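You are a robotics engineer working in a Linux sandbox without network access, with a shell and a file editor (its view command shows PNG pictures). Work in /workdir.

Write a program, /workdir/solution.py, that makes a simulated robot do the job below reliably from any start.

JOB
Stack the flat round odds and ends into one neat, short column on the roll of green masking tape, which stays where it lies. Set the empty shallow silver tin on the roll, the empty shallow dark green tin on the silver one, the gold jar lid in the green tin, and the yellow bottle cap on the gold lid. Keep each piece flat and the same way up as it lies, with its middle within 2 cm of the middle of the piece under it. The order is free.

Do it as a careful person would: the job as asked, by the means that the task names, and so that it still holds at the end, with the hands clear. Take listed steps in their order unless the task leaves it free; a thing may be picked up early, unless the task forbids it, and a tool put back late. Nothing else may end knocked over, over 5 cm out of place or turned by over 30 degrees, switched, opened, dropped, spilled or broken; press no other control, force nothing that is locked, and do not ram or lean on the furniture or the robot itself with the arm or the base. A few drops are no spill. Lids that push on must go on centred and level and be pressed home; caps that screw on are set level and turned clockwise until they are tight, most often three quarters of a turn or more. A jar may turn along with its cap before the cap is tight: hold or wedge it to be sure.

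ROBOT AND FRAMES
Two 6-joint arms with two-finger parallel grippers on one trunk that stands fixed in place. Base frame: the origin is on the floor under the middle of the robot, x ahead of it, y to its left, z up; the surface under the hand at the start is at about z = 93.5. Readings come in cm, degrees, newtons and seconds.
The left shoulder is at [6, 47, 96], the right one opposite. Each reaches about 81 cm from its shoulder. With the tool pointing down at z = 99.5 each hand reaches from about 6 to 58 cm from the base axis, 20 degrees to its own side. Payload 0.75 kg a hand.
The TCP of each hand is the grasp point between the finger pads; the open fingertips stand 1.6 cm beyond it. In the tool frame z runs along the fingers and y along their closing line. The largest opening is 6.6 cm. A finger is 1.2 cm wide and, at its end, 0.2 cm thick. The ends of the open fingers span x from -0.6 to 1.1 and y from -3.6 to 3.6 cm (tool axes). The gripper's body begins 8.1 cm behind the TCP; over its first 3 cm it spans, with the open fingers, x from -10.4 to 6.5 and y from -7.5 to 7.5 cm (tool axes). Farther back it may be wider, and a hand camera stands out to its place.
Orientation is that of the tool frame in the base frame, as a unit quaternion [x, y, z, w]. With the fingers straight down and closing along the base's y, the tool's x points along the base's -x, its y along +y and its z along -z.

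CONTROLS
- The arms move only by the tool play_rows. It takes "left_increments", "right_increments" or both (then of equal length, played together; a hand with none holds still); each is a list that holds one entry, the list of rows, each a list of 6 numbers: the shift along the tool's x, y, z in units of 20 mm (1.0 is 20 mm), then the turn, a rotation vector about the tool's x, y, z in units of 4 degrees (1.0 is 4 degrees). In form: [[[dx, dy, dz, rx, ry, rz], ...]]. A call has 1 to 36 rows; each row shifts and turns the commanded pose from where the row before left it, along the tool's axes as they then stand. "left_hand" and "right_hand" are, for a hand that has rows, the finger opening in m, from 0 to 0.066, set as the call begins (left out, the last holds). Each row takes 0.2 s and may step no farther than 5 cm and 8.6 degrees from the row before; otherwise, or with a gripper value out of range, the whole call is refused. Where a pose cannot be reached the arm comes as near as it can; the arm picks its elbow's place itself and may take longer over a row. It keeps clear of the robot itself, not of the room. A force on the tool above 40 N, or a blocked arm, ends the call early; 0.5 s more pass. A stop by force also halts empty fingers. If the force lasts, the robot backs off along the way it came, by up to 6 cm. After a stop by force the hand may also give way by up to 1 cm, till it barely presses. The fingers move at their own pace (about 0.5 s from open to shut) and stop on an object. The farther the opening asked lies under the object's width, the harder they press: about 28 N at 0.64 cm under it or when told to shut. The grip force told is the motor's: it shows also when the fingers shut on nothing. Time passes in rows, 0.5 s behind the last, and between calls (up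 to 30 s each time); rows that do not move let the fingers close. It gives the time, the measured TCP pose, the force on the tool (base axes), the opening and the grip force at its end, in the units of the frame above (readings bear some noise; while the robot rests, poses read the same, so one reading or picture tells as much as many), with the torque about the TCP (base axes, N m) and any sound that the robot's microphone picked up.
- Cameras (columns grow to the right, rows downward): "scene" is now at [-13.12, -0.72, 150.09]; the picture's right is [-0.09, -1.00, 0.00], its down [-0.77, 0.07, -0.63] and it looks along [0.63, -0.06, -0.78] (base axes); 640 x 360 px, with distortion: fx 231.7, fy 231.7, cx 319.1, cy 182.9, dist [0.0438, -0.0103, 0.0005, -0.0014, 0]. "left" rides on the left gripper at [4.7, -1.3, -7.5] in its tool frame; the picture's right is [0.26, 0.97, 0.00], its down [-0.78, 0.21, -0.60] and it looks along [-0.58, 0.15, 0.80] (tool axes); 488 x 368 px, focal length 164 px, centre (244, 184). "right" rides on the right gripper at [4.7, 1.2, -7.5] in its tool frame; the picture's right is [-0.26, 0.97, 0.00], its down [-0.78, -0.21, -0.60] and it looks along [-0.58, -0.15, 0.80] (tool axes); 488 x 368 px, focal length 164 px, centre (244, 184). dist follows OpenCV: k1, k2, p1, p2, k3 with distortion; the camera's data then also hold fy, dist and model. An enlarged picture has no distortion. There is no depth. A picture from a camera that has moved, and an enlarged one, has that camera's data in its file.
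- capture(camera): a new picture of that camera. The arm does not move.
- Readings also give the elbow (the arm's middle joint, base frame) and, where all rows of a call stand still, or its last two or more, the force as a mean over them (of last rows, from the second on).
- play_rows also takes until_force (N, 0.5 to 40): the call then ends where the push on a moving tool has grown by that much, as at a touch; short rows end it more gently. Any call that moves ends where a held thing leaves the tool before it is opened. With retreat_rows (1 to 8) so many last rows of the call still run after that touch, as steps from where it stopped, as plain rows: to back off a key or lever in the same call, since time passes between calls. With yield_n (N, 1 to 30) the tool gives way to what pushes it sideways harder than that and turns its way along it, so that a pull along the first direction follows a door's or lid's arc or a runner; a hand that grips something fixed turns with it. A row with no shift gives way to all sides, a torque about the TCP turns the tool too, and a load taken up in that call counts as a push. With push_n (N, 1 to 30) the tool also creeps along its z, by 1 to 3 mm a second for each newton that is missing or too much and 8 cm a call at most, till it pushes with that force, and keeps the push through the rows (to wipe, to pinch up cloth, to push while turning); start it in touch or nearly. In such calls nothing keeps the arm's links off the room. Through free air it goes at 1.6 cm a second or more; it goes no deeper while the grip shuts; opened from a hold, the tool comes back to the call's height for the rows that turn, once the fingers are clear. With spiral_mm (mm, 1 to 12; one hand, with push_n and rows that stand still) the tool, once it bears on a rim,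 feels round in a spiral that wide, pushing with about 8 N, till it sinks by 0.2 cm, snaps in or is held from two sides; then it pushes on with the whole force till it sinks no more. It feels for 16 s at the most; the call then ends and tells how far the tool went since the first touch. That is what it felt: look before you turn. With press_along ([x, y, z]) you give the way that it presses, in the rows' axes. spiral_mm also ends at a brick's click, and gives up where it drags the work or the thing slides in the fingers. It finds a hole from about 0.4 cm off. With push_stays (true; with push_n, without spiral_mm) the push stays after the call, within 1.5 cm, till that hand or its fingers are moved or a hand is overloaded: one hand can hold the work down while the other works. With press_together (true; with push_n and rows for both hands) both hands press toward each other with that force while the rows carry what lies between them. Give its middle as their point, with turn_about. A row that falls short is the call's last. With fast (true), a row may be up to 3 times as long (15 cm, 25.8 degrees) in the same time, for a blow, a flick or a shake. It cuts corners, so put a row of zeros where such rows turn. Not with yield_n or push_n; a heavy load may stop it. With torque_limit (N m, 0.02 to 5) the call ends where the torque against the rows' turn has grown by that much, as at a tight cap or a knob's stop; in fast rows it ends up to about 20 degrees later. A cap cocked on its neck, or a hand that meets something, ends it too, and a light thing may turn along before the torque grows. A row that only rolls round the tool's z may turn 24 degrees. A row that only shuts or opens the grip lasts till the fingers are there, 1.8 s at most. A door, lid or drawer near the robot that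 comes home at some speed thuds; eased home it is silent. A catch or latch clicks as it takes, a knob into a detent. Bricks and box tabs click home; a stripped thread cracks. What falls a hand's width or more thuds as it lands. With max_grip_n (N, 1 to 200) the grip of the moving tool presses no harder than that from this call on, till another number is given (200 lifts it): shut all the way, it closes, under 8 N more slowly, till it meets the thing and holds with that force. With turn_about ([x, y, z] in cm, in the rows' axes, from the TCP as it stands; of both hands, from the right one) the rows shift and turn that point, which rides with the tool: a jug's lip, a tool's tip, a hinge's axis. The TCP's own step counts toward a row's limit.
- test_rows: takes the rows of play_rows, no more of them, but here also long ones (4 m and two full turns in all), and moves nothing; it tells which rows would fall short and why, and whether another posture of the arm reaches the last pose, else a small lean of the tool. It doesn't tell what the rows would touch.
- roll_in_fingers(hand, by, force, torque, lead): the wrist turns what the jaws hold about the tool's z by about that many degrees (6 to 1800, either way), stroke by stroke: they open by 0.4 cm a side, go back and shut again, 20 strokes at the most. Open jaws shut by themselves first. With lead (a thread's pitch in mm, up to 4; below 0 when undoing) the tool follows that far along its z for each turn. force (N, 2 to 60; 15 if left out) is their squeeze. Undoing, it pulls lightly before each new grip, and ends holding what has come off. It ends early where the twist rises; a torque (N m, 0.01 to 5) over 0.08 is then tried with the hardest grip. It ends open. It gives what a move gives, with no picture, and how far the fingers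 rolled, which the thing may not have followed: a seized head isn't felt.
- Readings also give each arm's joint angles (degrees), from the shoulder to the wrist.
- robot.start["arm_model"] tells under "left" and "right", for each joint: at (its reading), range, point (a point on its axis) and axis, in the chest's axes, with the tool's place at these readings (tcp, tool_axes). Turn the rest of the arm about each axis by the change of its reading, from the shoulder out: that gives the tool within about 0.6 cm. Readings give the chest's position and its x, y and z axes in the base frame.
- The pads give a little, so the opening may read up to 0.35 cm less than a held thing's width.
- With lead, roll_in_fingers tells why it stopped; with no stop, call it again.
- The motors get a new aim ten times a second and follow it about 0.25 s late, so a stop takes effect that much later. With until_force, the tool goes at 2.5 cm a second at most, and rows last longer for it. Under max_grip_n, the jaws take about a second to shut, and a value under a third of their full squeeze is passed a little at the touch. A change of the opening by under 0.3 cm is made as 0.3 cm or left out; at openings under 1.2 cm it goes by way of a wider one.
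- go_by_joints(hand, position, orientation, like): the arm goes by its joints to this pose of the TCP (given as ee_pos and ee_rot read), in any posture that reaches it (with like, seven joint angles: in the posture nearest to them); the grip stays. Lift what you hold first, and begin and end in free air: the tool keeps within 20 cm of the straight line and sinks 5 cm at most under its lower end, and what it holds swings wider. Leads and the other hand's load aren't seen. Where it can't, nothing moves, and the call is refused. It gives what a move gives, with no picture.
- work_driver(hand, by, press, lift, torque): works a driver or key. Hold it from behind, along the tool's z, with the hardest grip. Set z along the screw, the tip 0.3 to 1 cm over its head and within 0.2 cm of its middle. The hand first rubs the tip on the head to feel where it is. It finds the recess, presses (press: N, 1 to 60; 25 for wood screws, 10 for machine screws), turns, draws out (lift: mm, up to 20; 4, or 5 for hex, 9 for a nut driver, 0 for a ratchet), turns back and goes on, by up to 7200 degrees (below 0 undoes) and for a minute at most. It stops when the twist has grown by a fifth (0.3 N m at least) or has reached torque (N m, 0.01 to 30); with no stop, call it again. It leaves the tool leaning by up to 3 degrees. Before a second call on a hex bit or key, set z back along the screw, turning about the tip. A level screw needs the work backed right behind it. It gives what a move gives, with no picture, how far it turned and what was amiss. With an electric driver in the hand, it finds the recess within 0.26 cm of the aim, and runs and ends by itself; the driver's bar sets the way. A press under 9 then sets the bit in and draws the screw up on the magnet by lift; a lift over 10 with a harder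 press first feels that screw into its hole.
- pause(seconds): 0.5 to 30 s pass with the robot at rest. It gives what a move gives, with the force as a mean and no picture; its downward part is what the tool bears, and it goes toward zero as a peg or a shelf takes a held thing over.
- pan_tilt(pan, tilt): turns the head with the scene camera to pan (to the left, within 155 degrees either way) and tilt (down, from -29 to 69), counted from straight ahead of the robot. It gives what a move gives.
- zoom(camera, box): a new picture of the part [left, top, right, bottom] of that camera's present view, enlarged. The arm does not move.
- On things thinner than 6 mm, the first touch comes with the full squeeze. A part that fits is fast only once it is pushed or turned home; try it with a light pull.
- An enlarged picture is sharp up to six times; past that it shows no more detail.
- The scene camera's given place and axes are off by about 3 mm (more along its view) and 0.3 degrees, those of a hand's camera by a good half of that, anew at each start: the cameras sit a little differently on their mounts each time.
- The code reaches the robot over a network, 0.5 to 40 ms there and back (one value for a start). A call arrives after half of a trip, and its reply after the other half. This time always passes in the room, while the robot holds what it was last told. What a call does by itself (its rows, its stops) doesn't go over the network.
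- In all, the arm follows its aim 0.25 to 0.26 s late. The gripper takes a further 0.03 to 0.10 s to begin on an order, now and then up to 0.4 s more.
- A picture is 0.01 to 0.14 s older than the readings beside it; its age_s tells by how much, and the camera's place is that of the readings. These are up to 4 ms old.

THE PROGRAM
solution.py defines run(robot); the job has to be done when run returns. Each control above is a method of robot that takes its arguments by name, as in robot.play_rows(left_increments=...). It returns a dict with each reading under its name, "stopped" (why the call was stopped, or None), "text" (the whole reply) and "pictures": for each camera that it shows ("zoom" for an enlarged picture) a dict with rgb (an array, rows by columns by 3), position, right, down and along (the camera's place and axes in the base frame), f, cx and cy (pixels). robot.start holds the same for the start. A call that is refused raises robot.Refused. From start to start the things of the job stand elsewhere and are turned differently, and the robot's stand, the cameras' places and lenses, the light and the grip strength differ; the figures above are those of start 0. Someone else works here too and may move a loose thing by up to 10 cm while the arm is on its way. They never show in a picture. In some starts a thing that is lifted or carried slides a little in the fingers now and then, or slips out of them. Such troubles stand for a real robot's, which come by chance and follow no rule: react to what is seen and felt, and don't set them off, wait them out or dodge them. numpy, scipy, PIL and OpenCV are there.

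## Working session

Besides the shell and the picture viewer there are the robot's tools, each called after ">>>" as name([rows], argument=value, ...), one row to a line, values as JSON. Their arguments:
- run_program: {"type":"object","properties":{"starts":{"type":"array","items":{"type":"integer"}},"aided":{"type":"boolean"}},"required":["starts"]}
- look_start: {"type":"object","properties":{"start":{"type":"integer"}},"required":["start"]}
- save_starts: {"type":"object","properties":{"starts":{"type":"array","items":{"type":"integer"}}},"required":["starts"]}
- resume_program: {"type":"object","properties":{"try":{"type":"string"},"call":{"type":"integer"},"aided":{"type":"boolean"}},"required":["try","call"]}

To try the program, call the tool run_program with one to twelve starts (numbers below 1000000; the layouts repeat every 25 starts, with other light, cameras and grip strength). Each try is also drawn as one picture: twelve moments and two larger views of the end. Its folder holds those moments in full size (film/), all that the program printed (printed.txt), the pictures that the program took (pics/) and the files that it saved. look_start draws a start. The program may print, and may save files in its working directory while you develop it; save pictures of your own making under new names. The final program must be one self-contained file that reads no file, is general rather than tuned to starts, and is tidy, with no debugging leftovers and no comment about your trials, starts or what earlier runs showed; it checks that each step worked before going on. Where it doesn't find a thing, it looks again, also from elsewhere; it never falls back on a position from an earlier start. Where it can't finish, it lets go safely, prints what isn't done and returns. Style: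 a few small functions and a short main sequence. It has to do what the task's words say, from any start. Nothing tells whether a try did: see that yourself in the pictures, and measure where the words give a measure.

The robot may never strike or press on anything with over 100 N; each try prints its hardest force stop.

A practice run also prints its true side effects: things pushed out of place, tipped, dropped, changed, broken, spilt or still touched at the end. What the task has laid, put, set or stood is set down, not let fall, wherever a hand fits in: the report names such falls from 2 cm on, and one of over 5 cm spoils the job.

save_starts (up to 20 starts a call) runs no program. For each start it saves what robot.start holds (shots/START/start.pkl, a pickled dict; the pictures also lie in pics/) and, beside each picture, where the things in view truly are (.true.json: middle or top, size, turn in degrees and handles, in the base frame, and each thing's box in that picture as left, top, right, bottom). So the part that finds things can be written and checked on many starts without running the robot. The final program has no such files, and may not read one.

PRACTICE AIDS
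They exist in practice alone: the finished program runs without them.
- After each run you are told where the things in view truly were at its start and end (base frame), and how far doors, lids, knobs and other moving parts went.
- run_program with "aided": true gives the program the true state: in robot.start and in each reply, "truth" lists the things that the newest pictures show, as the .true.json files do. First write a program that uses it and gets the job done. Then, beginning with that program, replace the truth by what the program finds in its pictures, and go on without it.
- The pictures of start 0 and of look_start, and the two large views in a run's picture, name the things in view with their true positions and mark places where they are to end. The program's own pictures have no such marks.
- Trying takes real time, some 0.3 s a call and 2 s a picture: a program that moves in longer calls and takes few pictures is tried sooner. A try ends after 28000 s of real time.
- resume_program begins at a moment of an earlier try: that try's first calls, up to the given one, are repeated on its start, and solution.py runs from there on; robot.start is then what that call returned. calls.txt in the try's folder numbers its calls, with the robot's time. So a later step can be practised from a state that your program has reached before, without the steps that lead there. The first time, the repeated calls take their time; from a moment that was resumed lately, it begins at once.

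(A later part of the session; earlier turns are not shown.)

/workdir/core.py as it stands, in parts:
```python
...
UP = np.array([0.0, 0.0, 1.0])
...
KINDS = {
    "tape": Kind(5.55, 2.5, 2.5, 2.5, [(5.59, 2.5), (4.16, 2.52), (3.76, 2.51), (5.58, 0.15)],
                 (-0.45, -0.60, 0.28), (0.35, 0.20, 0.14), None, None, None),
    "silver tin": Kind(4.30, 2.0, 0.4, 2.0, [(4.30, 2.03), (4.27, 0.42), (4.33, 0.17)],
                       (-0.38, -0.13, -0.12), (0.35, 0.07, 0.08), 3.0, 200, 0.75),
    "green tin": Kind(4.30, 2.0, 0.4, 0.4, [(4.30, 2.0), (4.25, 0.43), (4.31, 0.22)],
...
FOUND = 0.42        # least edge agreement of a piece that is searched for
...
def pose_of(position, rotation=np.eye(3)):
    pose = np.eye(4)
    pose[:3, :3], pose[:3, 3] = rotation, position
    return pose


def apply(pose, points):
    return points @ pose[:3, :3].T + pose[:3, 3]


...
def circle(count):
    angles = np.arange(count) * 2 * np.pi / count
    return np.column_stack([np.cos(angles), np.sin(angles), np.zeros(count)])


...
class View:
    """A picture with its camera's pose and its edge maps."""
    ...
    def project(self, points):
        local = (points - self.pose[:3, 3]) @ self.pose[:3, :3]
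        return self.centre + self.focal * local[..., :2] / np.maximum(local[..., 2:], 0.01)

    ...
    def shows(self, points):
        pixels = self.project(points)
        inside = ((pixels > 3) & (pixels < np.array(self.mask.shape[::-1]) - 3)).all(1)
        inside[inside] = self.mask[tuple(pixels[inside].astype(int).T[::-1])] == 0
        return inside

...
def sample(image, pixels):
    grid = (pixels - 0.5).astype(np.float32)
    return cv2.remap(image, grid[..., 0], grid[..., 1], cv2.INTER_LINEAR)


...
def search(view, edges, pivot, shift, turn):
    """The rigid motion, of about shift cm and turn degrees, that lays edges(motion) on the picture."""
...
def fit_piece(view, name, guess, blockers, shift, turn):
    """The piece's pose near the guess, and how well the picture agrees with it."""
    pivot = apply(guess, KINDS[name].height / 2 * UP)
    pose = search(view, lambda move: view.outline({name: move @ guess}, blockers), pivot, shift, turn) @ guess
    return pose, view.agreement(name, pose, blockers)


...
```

```bash
cd /workdir && cat > t18.py <<'EOF'
"""fingertip height over the held piece's foot: first and last look"""
import re, glob, sys, numpy as np, collections
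np.set_printoptions(precision=2, suppress=True, linewidth=200)
num = lambda s: np.array([float(x) for x in re.findall(r'-?\d+\.?\d*', s)])
rows = collections.defaultdict(list)
for f in sorted(sum((glob.glob(f'runs/{a}*/dev.txt') for a in sys.argv[1:]), [])):
    hs = []; sank = 0
    for l in open(f):
        if l.startswith('PLAN'): m = re.match(r'PLAN (\w+) \w+ (\w+) .* put (\[.*?\]) (\[.*?\])', l); name = m[1]; yaw, pitch = num(m[4]); hs = []
        if 'nudge' in l and not hs: err = num(re.findall(r'\[.*?\]', l)[1])[2]
        if 'fingers#' in l and not hs: sank = num(l.split('moved')[1])[2]; e0 = err if 'err' in dir() else 0
        if 'HELD' in l:
            m = re.search(r'inhand (\[.*?\]) (\[.*?\]) w ([\d.]+)', l); p, z, w = num(m[1]), num(m[2]), float(m[3])
            hs.append(min((np.array([0.8, s * w / 2, 1.6]) - p) @ z for s in (-1, 1)))
        if l.startswith('survey') and hs: rows[name, pitch > 27].append((e0, sank, hs[0], hs[-1])); hs = []
for k in sorted(rows):
    r = np.array(rows[k]); print(k, len(r), 'mean [err, sank, first, last]', r.mean(0), 'std', r.std(0), 'min', r.min(0), 'max', r.max(0))
EOF
python3 t18.py 011 012 013 015
```

```text
('bottle', np.False_) 28 mean [err, sank, first, last] [-0.04 -0.11  0.01 -0.09] std [0.09 0.07 0.1  0.08] min [-0.32 -0.24 -0.18 -0.36] max [ 0.12 -0.    0.17  0.11]
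('bottle', np.True_) 3 mean [err, sank, first, last] [-0.07  0.    0.08  0.06] std [0.01 0.02 0.06 0.08] min [-0.08 -0.02  0.    0.01] max [-0.05  0.02  0.14  0.17]
('green', np.False_) 13 mean [err, sank, first, last] [-0.02 -0.04  0.69  0.64] std [0.07 0.03 0.13 0.14] min [-0.13 -0.13  0.51  0.43] max [ 0.12 -0.    0.94  0.86]
('green', np.True_) 19 mean [err, sank, first, last] [-0.05 -0.04  0.67  0.54] std [0.11 0.05 0.09 0.1 ] min [-0.38 -0.19  0.49  0.39] max [0.11 0.05 0.89 0.77]
('jar', np.False_) 28 mean [err, sank, first, last] [-0.03 -0.09  0.68  0.68] std [0.07 0.06 0.09 0.1 ] min [-0.23 -0.26  0.41  0.41] max [ 0.1  -0.02  0.81  0.91]
('jar', np.True_) 3 mean [err, sank, first, last] [ 0.   -0.02  0.8   0.77] std [0.05 0.02 0.02 0.02] min [-0.04 -0.05  0.79  0.74] max [0.07 0.   0.83 0.79]
('silver', np.False_) 29 mean [err, sank, first, last] [-0.03 -0.04  0.59  0.61] std [0.07 0.03 0.1  0.18] min [-0.21 -0.14  0.37  0.28] max [0.07 0.01 0.79 1.03]
('silver', np.True_) 3 mean [err, sank, first, last] [-0.11 -0.02  0.69  0.64] std [0.08 0.01 0.14 0.09] min [-0.17 -0.03  0.51  0.51] max [-0.   -0.01  0.86  0.71]
```

View /workdir/view/s.png

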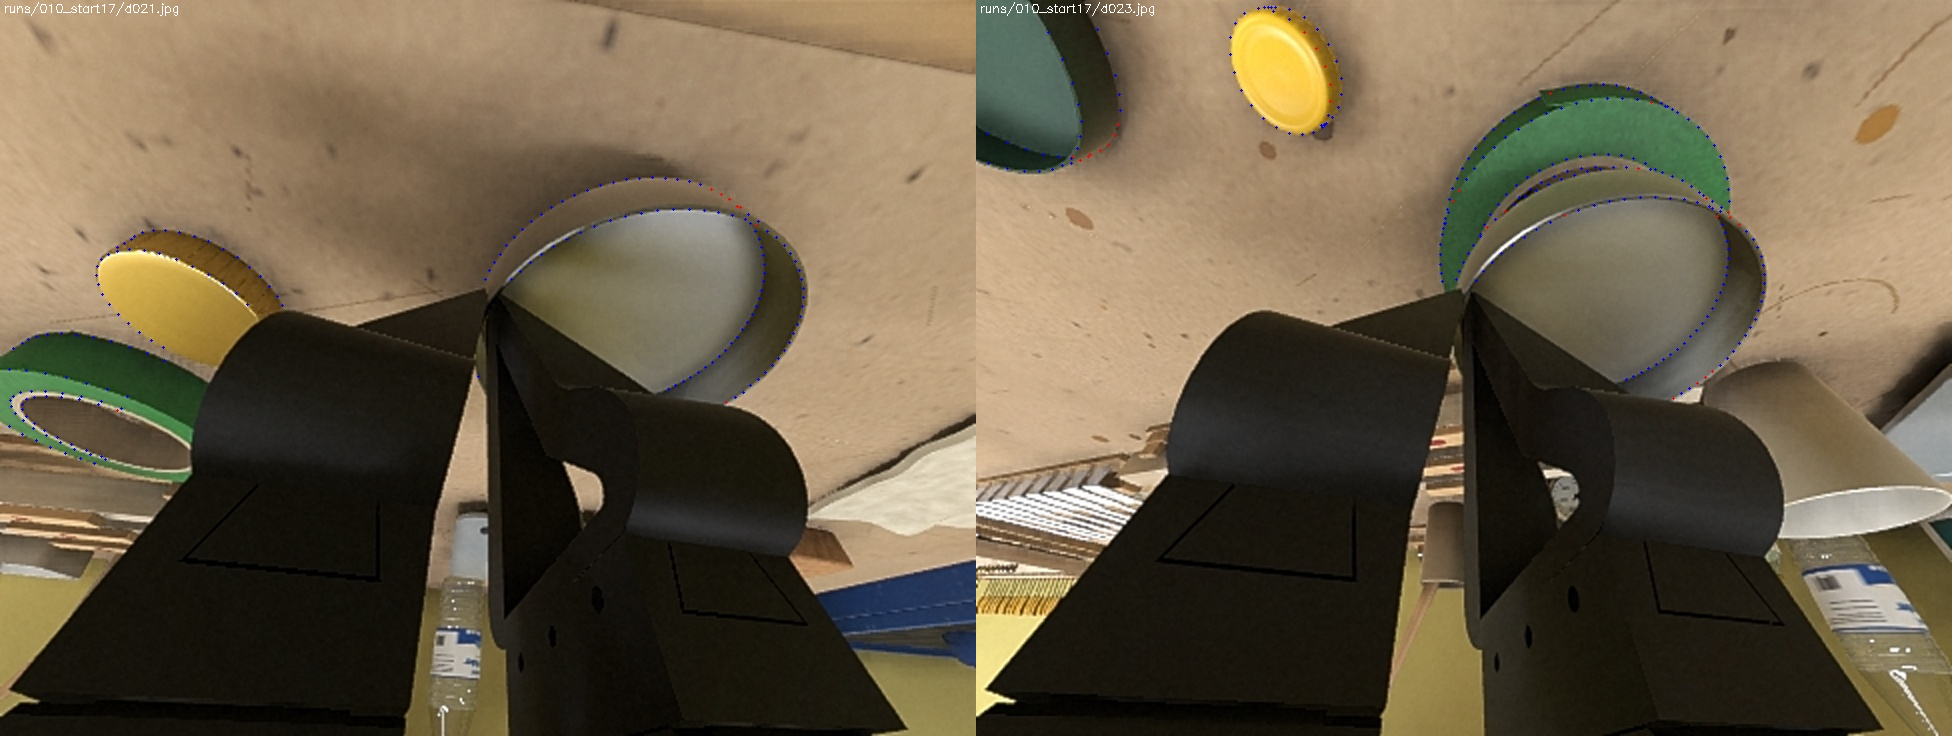

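```bash
cd /workdir && cat > t19.py <<'EOF'
"""how plain the top of the cap and the lid is in the head's close-ups"""
import pickle, glob, sys, numpy as np
from core import *
np.set_printoptions(precision=2, suppress=True, linewidth=200)
out = {}
for d in sorted(sum((glob.glob(f'runs/{a}*') for a in sys.argv[1:]), [])):
    R = [r for r in pickle.load(open(d + '/rec.pkl', 'rb')) if r['kind'] == 'zoom' and r['a'][1] < 30]
    for r in R[-3:] if 'start5' not in d else R:
        T = r['truth']; v = None
        for n, name in (('cap', 'bottle cap'), ('lid', 'jar lid')):
            if n not in T or (n == 'lid' and 'cap' in T and T['cap'][0][2] > 99): continue
            k = KINDS[name]; v = v or View(r['pic']); g = pose_of(np.array(T[n][0]) - k.height / 2 * UP)
            if not v.shows(apply(g, 2 * k.radius * circle(8))).all(): continue
            p, a = fit_piece(v, name, g, {}, (0.8, 0.8, 0), 0)
            if a < FOUND: continue
            deck = np.vstack([s * k.radius * circle(16) for s in (0.2, 0.4, 0.6)]) + k.deck * UP
            out.setdefault((n, T[n][1] > 90), []).append(np.linalg.norm(sample(v.grain, v.project(apply(p, deck))[None])[0], axis=1).mean())
for k, x in out.items(): print(k, len(x), np.percentile(x, [0, 50, 90, 100]))
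EOF
python3 t19.py 012 013 014 011
```

```text
('lid', False) 27 [0.02 0.07 0.13 0.17]
('cap', False) 23 [0.02 0.04 0.06 0.08]
('cap', True) 3 [0.64 0.68 0.69 0.69]
```

```bash
cd /workdir && wc -l core.py && sed -n 1,330p core.py
```

```text
897 core.py
"""Stack the silver tin, the green tin, the jar lid and the bottle cap on the roll of tape.

The head camera finds the pieces and checks the column. The hand cameras fit the pieces' rims to
tell where a hand truly is and how a piece sits in its fingers. Lengths are in cm; a pose is a
4 x 4 matrix, and a piece's pose has its origin in the middle of its foot and z along its axis.
"""
from collections import namedtuple

import cv2
import numpy as np
from scipy.spatial.transform import Rotation

TABLE = 93.5
UP = np.array([0.0, 0.0, 1.0])

# deck: height of the face that closes the piece; seat: height at which the next piece rests;
# rings: (radius, height) of its visible edges; tint and spread: its colour against the bench's;
# opening, squeeze and tips: finger gap, grip force and fingertip height for taking it.
Kind = namedtuple("Kind", "radius height deck seat rings tint spread opening squeeze tips")
KINDS = {
    "tape": Kind(5.55, 2.5, 2.5, 2.5, [(5.59, 2.5), (4.16, 2.52), (3.76, 2.51), (5.58, 0.15)],
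                 (-0.45, -0.60, 0.28), (0.35, 0.20, 0.14), None, None, None),
    "silver tin": Kind(4.30, 2.0, 0.4, 2.0, [(4.30, 2.03), (4.27, 0.42), (4.33, 0.17)],
                       (-0.38, -0.13, -0.12), (0.35, 0.07, 0.08), 3.0, 200, 0.75),
    "green tin": Kind(4.30, 2.0, 0.4, 0.4, [(4.30, 2.0), (4.25, 0.43), (4.31, 0.22)],
                      (-0.85, -0.43, -0.05), (0.45, 0.15, 0.14), 3.0, 200, 0.75),
    "jar lid": Kind(2.84, 1.5, 1.5, 1.5, [(2.84, 1.52), (2.89, 0.18)],
                    (-0.48, 0.08, 0.62), (0.35, 0.10, 0.25), 6.6, 15, 0.9),
    "bottle cap": Kind(1.52, 1.25, 1.25, None, [(1.53, 1.26), (1.54, 0.06)],
                       (-0.05, 0.02, 1.00), (0.30, 0.14, 0.45), 5.5, 12, 0.35),
}
COLUMN = list(KINDS)
TINS = ("silver tin", "green tin")

# One finger in tool axes, y counted outward from its face at the tip.
FINGER_EDGES = np.array([[(0.81, 0.16, 1.51), (1.53, 1.6, -1.89)],
                         [(-0.27, 0.04, 1.41), (-2.12, 0.55, -4.09)],
                         [(-0.02, 0.0, 1.58), (0.68, 0.03, 1.65)]])
FINGER_BLADE = np.array([(-0.15, 0, 1.6), (0.8, 0, 1.6), (0.8, 0.2, 1.6), (-0.15, 0.2, 1.6),
                         (1.95, 2.5, -3.9), (1.95, 0.55, -3.9), (-2.3, 0.6, -5), (-2.3, 2.8, -5)])
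FINGER_ROOT = np.array([(x, y, z) for y in (0.7, 2.9) for x, z in
                        [(1.95, -3.9), (2.6, -4.7), (2.65, -5.4), (1.9, -7), (-1.9, -5.6), (-1.9, -7)]])
PINCH = np.array([0.33, 0.0, 1.3])
TIP_CORNER = np.array([0.8, 0.0, 1.6])

MAP_X, MAP_Y, MAP_STEP = (15.0, 70.0), (-65.0, 65.0), 0.2
SEEN = 0.3          # least edge agreement of a piece where it is expected
FOUND = 0.42        # least edge agreement of a piece that is searched for
NEAT = 1.0          # largest offset accepted for the top piece of the column
CENTRED = 1.6       # largest offset accepted for a piece that already bears others
MISREAD = 2.8       # the most by which a hand's reading and the head camera can disagree
SLACK = 3.5         # how far friction lets a shoulder hang below its command, degrees
CLEAR = TABLE + 13  # height at which the hand is over everything near the column
FLAT = 5.0          # largest tilt accepted, degrees
MOVES = 14          # the most attempts to move a piece

# How far a hand's true pose may have strayed since its last look: (cm along x, y and z, degrees).
AFTER_TRAVEL, AFTER_CARRY, AFTER_NUDGE = ((0.7, 0.7, 0.4), 3.5), ((0.6, 0.6, 0.25), 3.0), ((0.25, 0.25, 0.1), 1.2)


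class Retry(Exception):
    """A step did not work; the scene has to be looked at again."""


# ---------------------------------------------------------------- geometry

def pose_of(position, rotation=np.eye(3)):
    pose = np.eye(4)
    pose[:3, :3], pose[:3, 3] = rotation, position
    return pose


def apply(pose, points):
    return points @ pose[:3, :3].T + pose[:3, 3]


def unit(vectors):
    return vectors / (np.linalg.norm(vectors, axis=-1, keepdims=True) + 1e-12)


def raised(pose, height):
    return pose_of(height * UP) @ pose


def motion(step, pivot):
    """The rigid motion of a shift step[:3] and a turn step[3:] about the pivot."""
    turn = Rotation.from_rotvec(step[3:]).as_matrix()
    return pose_of(pivot + step[:3] - turn @ pivot, turn)


def tool_axes(yaw, pitch):
    """Fingers down, then tilted by pitch toward the heading yaw (degrees)."""
    return Rotation.from_euler("ZY", [yaw, 180 - pitch], degrees=True).as_matrix()


def tilt(pose):
    return np.degrees(np.arccos(np.clip(pose[2, 2], -1, 1)))


def offset(a, b):
    return np.linalg.norm(a[:2, 3] - b[:2, 3])


def circle(count):
    angles = np.arange(count) * 2 * np.pi / count
    return np.column_stack([np.cos(angles), np.sin(angles), np.zeros(count)])


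def both_fingers(points, opening):
    return [(points + [0, opening / 2, 0]) * [1, side, 1] for side in (-1, 1)]


def hidden_by(name, pose, points, eye):
    """Which points the piece's wall or deck hides from the eye."""
    kind, inverse = KINDS[name], np.linalg.inv(pose)
    start = apply(inverse, points)
    ray = unit(apply(inverse, eye) - start)
    a = (ray[:, :2] ** 2).sum(1) + 1e-9
    b = (start[:, :2] * ray[:, :2]).sum(1)
    square = b * b - a * ((start[:, :2] ** 2).sum(1) - kind.radius ** 2)
    run = (kind.deck - start[:, 2]) / (ray[:, 2] + 1e-9)
    hidden = (run > 0.05) & (np.linalg.norm(start[:, :2] + run[:, None] * ray[:, :2], axis=1) < kind.radius)
    for sign, least in ((-1, 0.3), (1, 0.0)):
        run = (-b + sign * np.sqrt(np.abs(square))) / a
        height = start[:, 2] + run * ray[:, 2]
        hidden |= (square > 0) & (run > least) & (height > 0) & (height < kind.height - 0.03)
    return hidden


# ---------------------------------------------------------------- fitting outlines to a picture

def camera_pose(picture):
    return pose_of(picture["position"], np.column_stack([picture[k] for k in ("right", "down", "along")]))


class View:
    """A picture with its camera's pose and its edge maps."""

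    def __init__(self, picture):
        self.rgb, self.focal = picture["rgb"], picture["f"]
        self.centre = np.array([picture["cx"], picture["cy"]])
        self.pose = camera_pose(picture)
        self.mask = np.zeros(self.rgb.shape[:2], np.uint8)
        smooth = cv2.GaussianBlur(self.rgb.astype(np.float32), (0, 0), 0.8)
        red, green, blue = cv2.split(smooth)
        total = red + green + blue + 60
        self.shades = np.dstack([np.log(total), 6 * (red - green) / total, 4 * (green - blue) / total])
        soft = cv2.GaussianBlur(self.shades, (0, 0), 1.0)
        gx, gy = cv2.Sobel(soft, cv2.CV_32F, 1, 0) / 8, cv2.Sobel(soft, cv2.CV_32F, 0, 1) / 8
        xx, xy, yy = (gx * gx).sum(2), (gx * gy).sum(2), (gy * gy).sum(2)
        self.grain = np.dstack([xx - yy, 2 * xy]) / (xx + yy + 0.025 ** 2)[..., None]

    def project(self, points):
        local = (points - self.pose[:3, 3]) @ self.pose[:3, :3]
        return self.centre + self.focal * local[..., :2] / np.maximum(local[..., 2:], 0.01)

    def normals(self, points, tangents):
        along = unit(self.project(points + 0.01 * tangents) - self.project(points))
        return np.stack([along[..., 1], -along[..., 0]], -1)

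    def shows(self, points):
        pixels = self.project(points)
        inside = ((pixels > 3) & (pixels < np.array(self.mask.shape[::-1]) - 3)).all(1)
        inside[inside] = self.mask[tuple(pixels[inside].astype(int).T[::-1])] == 0
        return inside

    def outline(self, things, blockers):
        """Points and tangents of those edges of the things that no blocker hides."""
        eye, points, tangents = self.pose[:3, 3], [], []
        for name, pose in things.items():
            kind, local_eye = KINDS[name], apply(np.linalg.inv(pose), eye)
            scale = self.focal / np.linalg.norm(local_eye)
            for radius, height in kind.rings:
                spokes = circle(int(np.clip(1.5 * radius * scale, 16, 90)))
                points.append(apply(pose, radius * spokes + height * UP))
                tangents.append(np.cross(UP, spokes) @ pose[:3, :3].T)
            ratio = kind.radius / (np.linalg.norm(local_eye[:2]) + 1e-9)
            for sign in (-1, 1) if ratio < 0.8 else ():
                angle = np.arctan2(local_eye[1], local_eye[0]) + sign * np.arccos(ratio)
                flank = (kind.radius + 0.03) * np.array([np.cos(angle), np.sin(angle), 0])
                points.append(apply(pose, flank + np.outer([0.3, 0.5, 0.7], kind.height * UP)))
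                tangents.append(np.tile(pose[:3, 2], (3, 1)))
        points, tangents = np.vstack(points), np.vstack(tangents)
        keep = self.shows(points)
        for name, pose in {**blockers, **things}.items():
            keep &= ~hidden_by(name, pose, points, eye)
        return points[keep], tangents[keep]

    def nearest_edges(self, points, tangents, reach):
        """For each point, how many pixels off the best edge within reach lies, and its weight."""
        steps = np.arange(-reach - 0.75, reach + 0.76, 0.25)
        profile = sample(self.shades, self.project(points)[:, None]
                         + steps[:, None] * self.normals(points, tangents)[:, None])
        contrast, steps = np.linalg.norm(profile[:, 6:] - profile[:, :-6], axis=2), steps[3:-3]
        peaks = (contrast[:, 1:-1] >= contrast[:, :-2]) & (contrast[:, 1:-1] > contrast[:, 2:])
        contrast, steps = contrast[:, 1:-1], steps[1:-1]
        weight = peaks * contrast / (contrast + 0.1) * np.exp(-0.5 * (steps / reach) ** 2)
        return steps[weight.argmax(1)], weight.max(1)

    def support(self, points, tangents):
        """For each point, 0 to 1 for how well an edge of the right direction passes through it."""
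        if len(points) == 0:
            return np.zeros(0)
        miss, weight = self.nearest_edges(points, tangents, 2.0)
        aligned = alignment(self.grain, self.project(points)[None], self.normals(points, tangents)[None])[0]
        return np.sqrt(weight * np.clip(aligned, 0, 1)) * np.exp(-0.5 * miss ** 2)

    def agreement(self, name, pose, blockers):
        """Mean support of a piece's outline, lowered where only little of it is in view."""
        support = self.support(*self.outline({name: pose}, blockers))
        return support.sum() / max(len(support), 15)

    def evidence(self, things, blockers):
        """How much of the picture the things explain."""
        return (self.support(*self.outline(things, blockers)) - FOUND).sum()


def sample(image, pixels):
    grid = (pixels - 0.5).astype(np.float32)
    return cv2.remap(image, grid[..., 0], grid[..., 1], cv2.INTER_LINEAR)


def alignment(grain, pixels, normals):
    values, nx, ny = sample(grain, pixels), normals[..., 0], normals[..., 1]
    return values[..., 0] * (nx * nx - ny * ny) + values[..., 1] * 2 * nx * ny


def refine(view, edges, step, pivot, sigma):
    """Pull the outline edges(motion) onto the picture's edges; gives its support and the step."""
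    for reach in (5, 4, 3, 2, 2, 1.5):
        points, tangents = edges(motion(step, pivot))
        if len(points) < 10:
            return 0.0, step
        miss, weight = view.nearest_edges(points, tangents, reach)
        pixels, normals = view.project(points), view.normals(points, tangents)
        nudges = [*np.eye(3), *(np.cross(axis, points - pivot - step[:3]) for axis in np.eye(3))]
        slopes = np.column_stack([((view.project(points + 1e-3 * nudge) - pixels) * normals).sum(1) / 1e-3
                                  for nudge in nudges])
        change = np.zeros(6)
        for _ in range(4):
            trust = weight / (1 + ((miss - slopes @ change) / (0.35 * reach)) ** 2)
            change = np.linalg.solve(slopes.T @ (slopes * trust[:, None]) + np.diag(sigma ** -2),
                                     slopes.T @ (trust * miss) - step / sigma ** 2)
        step = step + change
    return (view.support(*edges(motion(step, pivot))) - 0.2).sum() - 0.5 * ((step / sigma) ** 2).sum(), step


def search(view, edges, pivot, shift, turn):
    """The rigid motion, of about shift cm and turn degrees, that lays edges(motion) on the picture."""
    sigma = np.concatenate([np.broadcast_to(shift, 3), np.radians(np.broadcast_to(turn, 3))]) + 1e-4
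    points, tangents = edges(np.eye(4))
    if len(points) < 10:
        return np.eye(4)
    stride = 1 + len(points) // 200
    points, normals = points[::stride], view.normals(points, tangents)[::stride]
    random, seeds = np.random.default_rng(0), np.zeros((1, 6))
    grain = view.grain * (view.mask == 0)[..., None]
    for blur, spread in ((3.0, 1.2), (2.0, 0.35), (1.0, 0.12)):
        steps = np.resize(seeds, (2400, 6)) + spread * sigma * random.standard_normal((2400, 6))
        moved = (points - pivot) @ Rotation.from_rotvec(-steps[:, 3:]).as_matrix() + pivot + steps[:, None, :3]
        score = alignment(cv2.GaussianBlur(grain, (0, 0), blur), view.project(moved), normals).mean(1)
        order = np.argsort(0.002 * ((steps / sigma) ** 2).sum(1) - score)[:400]
        steps, pixels, seeds = steps[order], view.project(moved[order]), []
        while len(steps) and len(seeds) < 4 * blur:
            seeds.append(steps[0])
            apart = np.linalg.norm(pixels - pixels[0], axis=2).mean(1) > 2 * blur
            steps, pixels = steps[apart], pixels[apart]
    fits = [refine(view, edges, seed, pivot, sigma) for seed in [np.zeros(6), *seeds]]
    return motion(max(fits, key=lambda fit: fit[0])[1], pivot)


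def fit_piece(view, name, guess, blockers, shift, turn):
    """The piece's pose near the guess, and how well the picture agrees with it."""
    pivot = apply(guess, KINDS[name].height / 2 * UP)
    pose = search(view, lambda move: view.outline({name: move @ guess}, blockers), pivot, shift, turn) @ guess
    return pose, view.agreement(name, pose, blockers)


# ---------------------------------------------------------------- the head camera

def map_grid(height):
    x, y = np.meshgrid(np.arange(*MAP_X, MAP_STEP), np.arange(*MAP_Y, MAP_STEP), indexing="ij")
    return np.dstack([x, y, np.full_like(x, height)])


def tints(rgb):
    """Brightness, red against green and green against blue, as logarithms."""
    red, green, blue = np.moveaxis(np.log(rgb.astype(np.float32) + 8), -1, 0)
    return np.stack([(red + green + blue) / 3, red - green, green - blue], -1)


def ring_mean(image, inner, outer):
    span = np.arange(-int(outer / MAP_STEP), int(outer / MAP_STEP) + 1) * MAP_STEP
    radius = np.hypot(*np.meshgrid(span, span))
    kernel = ((radius >= inner) & (radius <= outer)).astype(np.float32)
    return cv2.filter2D(image, -1, kernel / kernel.sum())


def bench_tints(view):
    """The picture's tints against those of the bench top."""
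    image, grid = tints(cv2.GaussianBlur(view.rgb, (0, 0), 1.0)), map_grid(TABLE)[::3, ::3]
    grid = grid[(abs(grid[..., 0] - 40) < 8) & (abs(grid[..., 1]) < 40)]
    return image - np.median(sample(image, view.project(grid[view.shows(grid)])[None])[0], axis=0)


def colour_miss(name, tint):
    return np.linalg.norm((tint - KINDS[name].tint) / KINDS[name].spread, axis=-1).astype(np.float32)


def has_colour(view, name, pose):
    """Whether the piece's deck, lying at this pose, shows its own colour, not another's or the bench's."""
    kind = KINDS[name]
    deck = np.vstack([share * kind.radius * circle(16) for share in (0.2, 0.4, 0.6)]) + kind.deck * UP
    tint = np.median(sample(bench_tints(view), view.project(apply(pose, deck))[None])[0], axis=0)
    rivals = [colour_miss(key, tint) + 0.5 for key in COLUMN[1:]] + [np.linalg.norm(tint[1:]) / 0.075, 4.0]
    return colour_miss(name, tint) < min(rivals)


def likeness(view, name):
    """A map of how much each place on the bench looks like the middle of the piece."""
    kind = KINDS[name]
    match = np.exp(-0.5 * colour_miss(name, bench_tints(view)) ** 2) * (view.mask == 0)
    match = sample(match, view.project(map_grid(TABLE + kind.height)))
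    inside = ring_mean(match, 4.3 if name == "tape" else 0, kind.radius - 0.2)
    return inside - 0.7 * ring_mean(match, kind.radius + 1.0, kind.radius + 2.5)


def candidates(view, name):
    """Where on the bench the piece may lie, going by its colour; the likeliest first."""
    scores = likeness(view, name)
```

```bash
cd /workdir && sed -n 330,620p core.py
```

```text
    scores = likeness(view, name)
    peaks = np.argwhere((scores == cv2.dilate(scores, np.ones((21, 21)))) & (scores > 0.15))
    return [pose_of(map_grid(TABLE)[tuple(peak)]) for peak in sorted(peaks, key=lambda peak: -scores[tuple(peak)])[:4]]


def free_room(view, things):
    """A map of the distance to the bench's edge or to anything on it other than the given things."""
    image = bench_tints(view)
    busy = cv2.GaussianBlur(np.linalg.norm(view.grain, axis=2), (0, 0), 2.5) > 0.3
    bare = ((abs(image) < (0.4, 0.06, 0.08)).all(2) & ~busy).astype(np.uint8)
    for name, pose in things.items():
        rim = (KINDS[name].radius + 1.2) * circle(24)
        hull = view.project(apply(pose, np.vstack([rim, rim + KINDS[name].height * UP])))
        cv2.fillConvexPoly(bare, cv2.convexHull(hull.astype(np.int32)), 1)
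    bare = cv2.morphologyEx(sample(bare, view.project(map_grid(TABLE))), cv2.MORPH_CLOSE, np.ones((11, 11)))
    return cv2.distanceTransform(np.pad(bare, 1), cv2.DIST_L2, 5)[1:-1, 1:-1] * MAP_STEP


def map_value(image, points):
    cells = ((points[..., :2] - [MAP_X[0], MAP_Y[0]]) / MAP_STEP).round().astype(int)
    cells = np.clip(cells, 0, np.array(image.shape) - 1)
    return image[cells[..., 0], cells[..., 1]]


class Head:
    def __init__(self, robot):
        self.robot, self.wide = robot, None

    def turn(self, pan):
        self.robot.pan_tilt(pan=pan, tilt=46)
        self.robot.pause(seconds=0.5)
        self.wide = View(self.robot.capture(camera="scene")["pictures"]["scene"])

    def zoom(self, pixel, half_angle):
        size = np.array(self.wide.mask.shape[::-1])
        half = np.minimum(self.wide.focal * np.tan(np.radians(half_angle)) * size / size[0], size / 2)
        pixel = np.clip(pixel, half, size - half)
        box = [int(round(value)) for value in (*(pixel - half), *(pixel + half))]
        return View(self.robot.zoom(camera="scene", box=box)["pictures"]["zoom"])

    def overview(self):
        return self.zoom(self.wide.centre, 39)

    def close_up(self, point):
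        return self.zoom(self.wide.project(point), 12)


def seat_of(name, pose):
    """Where the next piece belongs on this one."""
    return pose_of(pose[:3, 3] + KINDS[name].seat * UP)


def fit_column(view, known, count):
    """The first count pieces fitted as a column, and how much of the picture that explains.

    A piece that bears another shows little of itself, so it is first sought where it was known to be.
    """
    column = {"tape": known["tape"]}
    for below, name in zip(COLUMN, COLUMN[1:count]):
        column[name] = pose_of(known.get(name, seat_of(below, column[below]))[:3, 3])
    for index, name in reversed(list(enumerate(column))):
        above = {key: column[key] for key in COLUMN[index + 1:count]}
        turn = (3, 3, 0) if 0 < index == count - 1 else 0
        for shift in (0.15, 0.8) if above else (0.8,):
            pose, agreement = fit_piece(view, name, column[name], above, (shift, shift, 0), turn)
            if agreement > FOUND:
                break
        if agreement < (SEEN if above else FOUND):
            return {}, 0.0
        column[name] = pose
    return column, view.evidence(column, {})


class Scene:
    """The pieces' poses as last seen, which of them form the column, and the free room on the bench."""

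    def __init__(self, head):
        self.head, self.things, self.column, self.room = head, {}, {}, None
        self.handled = set()    # pieces that a hand has lifted
        self.askew = None       # a loose piece that does not lie flat on the bench

    def survey(self, pan):
        self.head.turn(pan)
        view = self.head.overview()
        self.things, self.askew = self.read_column(view), None
        if self.things:
            self.read_loose(view)
            if self.wanted() in self.handled.difference(self.column):
                self.read_fallen(view, self.wanted())
            self.room = free_room(view, self.things)

    def read_column(self, view):
        """The column where it last stood or, failing that, wherever the tape is found."""
        for known in filter(None, [self.column, *({"tape": guess} for guess in candidates(view, "tape"))]):
            close, fits = self.head.close_up(known["tape"][:3, 3] + 3.5 * UP), []
            for count, top in enumerate(COLUMN, 1):
                if top == "tape" or top in self.handled:
                    column, score = fit_column(close, known, count)
                    if column and (top == "tape" or has_colour(view, top, column[top])):
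                        fits.append((score, column))
            if fits:
                self.column = max(fits, key=lambda fit: fit[0])[1]
                return dict(self.column)
        return {}

    def read_loose(self, view):
        """Add the missing pieces that the view shows lying flat on the bench."""
        for name in [name for name in COLUMN if name not in self.things]:
            fits = [fit_piece(view, name, guess, self.things, (0.8, 0.8, 0), 0) for guess in candidates(view, name)
                    if all(offset(guess, pose) > KINDS[key].radius for key, pose in self.things.items())]
            pose, agreement = max(fits, key=lambda fit: fit[1], default=(None, 0))
            if agreement > FOUND:
                self.things[name] = pose

    def read_fallen(self, view, name):
        """Look closely at a piece that has left a hand, as it may lean or lie on something."""
        others, fits = self.others(name), []
        for spot in [self.things[name]] if name in self.things else candidates(view, name)[:2]:
            close, ray = self.head.close_up(spot[:3, 3]), view.pose[:3, 3] - spot[:3, 3]
            for lift in (0, 1.5, 3, 4.5, 6):
                guess = pose_of(spot[:3, 3] + lift * ray / ray[2])
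                guess, _ = fit_piece(view, name, guess, others, (0.8, 0.8, 0.4), (15, 15, 0))
                pose, agreement = fit_piece(close, name, guess, others, 0.4, (6, 6, 0))
                if agreement > FOUND and has_colour(view, name, pose):
                    fits.append((close.evidence({name: pose}, others), pose))
        pose = max(fits, key=lambda fit: fit[0])[1] if fits else None
        if fits and (name not in self.things or tilt(pose) > FLAT or pose[2, 3] > TABLE + 1):
            self.things[name], self.askew = pose, name

    def has_moved(self, name):
        """Whether the head camera now sees the piece somewhere beside its place."""
        place, others = self.things[name], self.others(name)
        close = self.head.close_up(place[:3, 3])
        if close.agreement(name, place, others) > SEEN:
            return False
        pose, agreement = fit_piece(close, name, place, others, (2.0, 2.0, 0), 0)
        return agreement > FOUND and offset(pose, place) > 0.7

    def others(self, name):
        return {key: pose for key, pose in self.things.items() if key != name}

    def lift_off(self, name):
        """The piece's pose, which the scene forgets."""
        self.handled.add(name)
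        self.column.pop(name, None)
        return self.things.pop(name)

    def wanted(self):
        """The lowest piece that does not yet lie flat and centred on the column, or None."""
        if "tape" not in self.things:
            return "tape"
        for below, name, above in zip(COLUMN, COLUMN[1:], COLUMN[2:] + [None]):
            if name not in self.column or tilt(self.column[name]) > FLAT:
                return name
            if offset(self.column[name], self.column[below]) > (CENTRED if above in self.column else NEAT):
                return name
        return None

    def sees_wanted(self):
        return self.wanted() in (None, *self.things)


# ---------------------------------------------------------------- the arms

class Arm:
    def __init__(self, robot, side):
        self.robot, self.side, self.state = robot, side, robot.start
        model = robot.start["arm_model"][side]
        shoulder, elbow, wrist = np.array(model["point"])[[1, 3, 5]]
        self.shoulder = shoulder + robot.start["chest position"]
        self.span = np.linalg.norm(elbow - shoulder) + np.linalg.norm(wrist - elbow)
        self.hand = np.linalg.norm(model["tcp"] - wrist)
        self.aim = self.reading()       # the commanded pose
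        self.error = np.eye(4)          # the true tool pose, seen from the one that is read
        self.mount = np.linalg.inv(self.aim) @ camera_pose(robot.start["pictures"][side])
        self.mount_support = 0.0
        self.held, self.in_hand, self.taken_at = None, None, None
        self.parked = False

    def reading(self):
        rotation = Rotation.from_quat(self.state[f"{self.side}_ee_rot"]).as_matrix()
        return pose_of(self.state[f"{self.side}_ee_pos"], rotation)

    def pose(self):
        return self.reading() @ self.error

    def lag(self):
        """From the command to the reading; it points upward once the hand presses down on something."""
        return (self.reading() - self.aim)[:3, 3]

    def opening(self):
        return self.state[f"{self.side}_grip_width"]

    def holds(self):
        return self.held is not None and self.opening() > 0.1

    def reach(self, pose):
        """From the shoulder to the wrist."""
        return pose[:3, 3] - self.hand * pose[:3, 2] - self.shoulder

    def stretch(self, pose):
        """How many cm the arm lacks to being straight at this pose."""
        return self.span - np.linalg.norm(self.reach(pose))

    def lifts(self, pose):
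        """The angles by which the shoulder and the elbow hold the hand up at this pose."""
        bend = np.arccos(min(1 - self.stretch(pose) / self.span, 1))
        return np.degrees([np.arcsin(unit(self.reach(pose))[2]) + bend, -2 * bend])

    def pitched(self, pose, angle, pivot):
        """The pose turned upward in the arm's plane."""
        axis = unit(np.cross(self.reach(pose), UP))
        return motion(np.concatenate([np.zeros(3), np.radians(angle) * axis]), pivot) @ pose

    def play(self, rows, **options):
        for first in range(0, len(rows), 36):
            self.state = self.robot.play_rows(**{f"{self.side}_increments": [rows[first:first + 36]]}, **options)
            if self.state["stopped"]:
                self.aim = self.reading()
                raise Retry(f"the {self.side} arm stopped: {self.state['stopped']}")

    def steer(self, aims, pace):
        """Lead the commanded pose through the aims, pace cm a row, and let the arm settle."""
        rows = []
        for aim in aims:
            shift = aim[:3, 3] - self.aim[:3, 3]
            turn = Rotation.from_matrix(self.aim[:3, :3].T @ aim[:3, :3]).as_rotvec()
            count = int(max(np.linalg.norm(shift) / pace, np.degrees(np.linalg.norm(turn)) / 5)) + 1
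            for row in range(count):
                axes = self.aim[:3, :3] @ Rotation.from_rotvec(turn * row / count).as_matrix()
                rows.append([*(shift @ axes / count / 2), *(np.degrees(turn) / count / 4)])
            self.aim = aim
        self.parked = False
        self.play(rows + [[0.0] * 6] * 3)

    def travel(self, *goals, pace=2.0):
        """Through the goals, or up to the shoulder's slack above them; those out of reach are drawn in."""
        aims = [goal @ np.linalg.inv(self.error) for goal in goals]
        for aim in aims:
            while self.stretch(aim) < 1.2:
                aim[:3, 3] -= 0.2 * unit(self.reach(aim) * [1, 1, 0])
        self.steer([self.pitched(aim, SLACK, self.shoulder) for aim in aims], pace)

    def nudge(self, goal):
        """Move the command by what the hand lacks to the goal.

        A shoulder or elbow that is asked to rise sticks in its friction, which lets the hand sink.
        So the tool's pitch gives a little wherever that spares them from rising.
        """
        now = self.pose()
        aim = pose_of(self.aim[:3, 3] + goal[:3, 3] - now[:3, 3], goal[:3, :3] @ now[:3, :3].T @ self.aim[:3, :3])
        options = [(angle, self.pitched(aim, angle, aim[:3, 3])) for angle in np.linspace(-4, 4, 81)]
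        costs = [0.05 * abs(angle) + np.clip(self.lifts(option) - self.lifts(self.aim), 0, None) @ [1, 0.3]
                 for angle, option in options]
        self.steer([options[np.argmin(costs)][1]], 0.5)

    def sink_to(self, goal):
        """Close in on the goal from above, to a millimetre or two or until the hand bears on something."""
        for _ in range(4):
            miss = goal[:3, 3] - self.pose()[:3, 3]
            if np.linalg.norm(miss[:2]) < 0.18 and miss[2] > -0.13:
                break
            self.nudge(raised(goal, -max(miss[2], 0)))
            if self.lag()[2] > 0.35:
                self.ease(-0.3 * UP)
                break
        if self.pose()[2, 3] > goal[2, 3] + 0.8:
            raise Retry(f"something is in the way of the {self.side} hand")

    def touch_down(self, goal):
        """Lower the hand to the goal, and on until it bears on something."""
        free = self.lag()
        self.nudge(goal)
        while self.lag()[2] < free[2] + 0.2 and self.pose()[2, 3] > goal[2, 3] - 1.0:
            self.nudge(raised(goal, self.pose()[2, 3] - goal[2, 3] - 0.25))
        self.ease(free)

    def ease(self, lag):
        """Take back what the hand presses with, given its lag in free air."""
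        self.steer([pose_of(self.lag() - lag) @ self.aim], 0.5)

    def cross_to(self, goal, level):
        """Up to the level, across and on to the goal, leaving the shoulder ready to go down."""
        now = self.pose()
        self.travel(raised(now, max(level - now[2, 3], 0)), raised(goal, max(level - goal[2, 3], 0)), goal)
        slack = self.aim[2, 3] - self.reading()[2, 3] - 0.7
        if slack > 0.3:
            angle = np.degrees(slack / np.linalg.norm(goal[:3, 3] - self.shoulder))
            self.steer([self.pitched(self.aim, -angle, self.shoulder)], 0.7)

    def set_fingers(self, opening, force=200):
```

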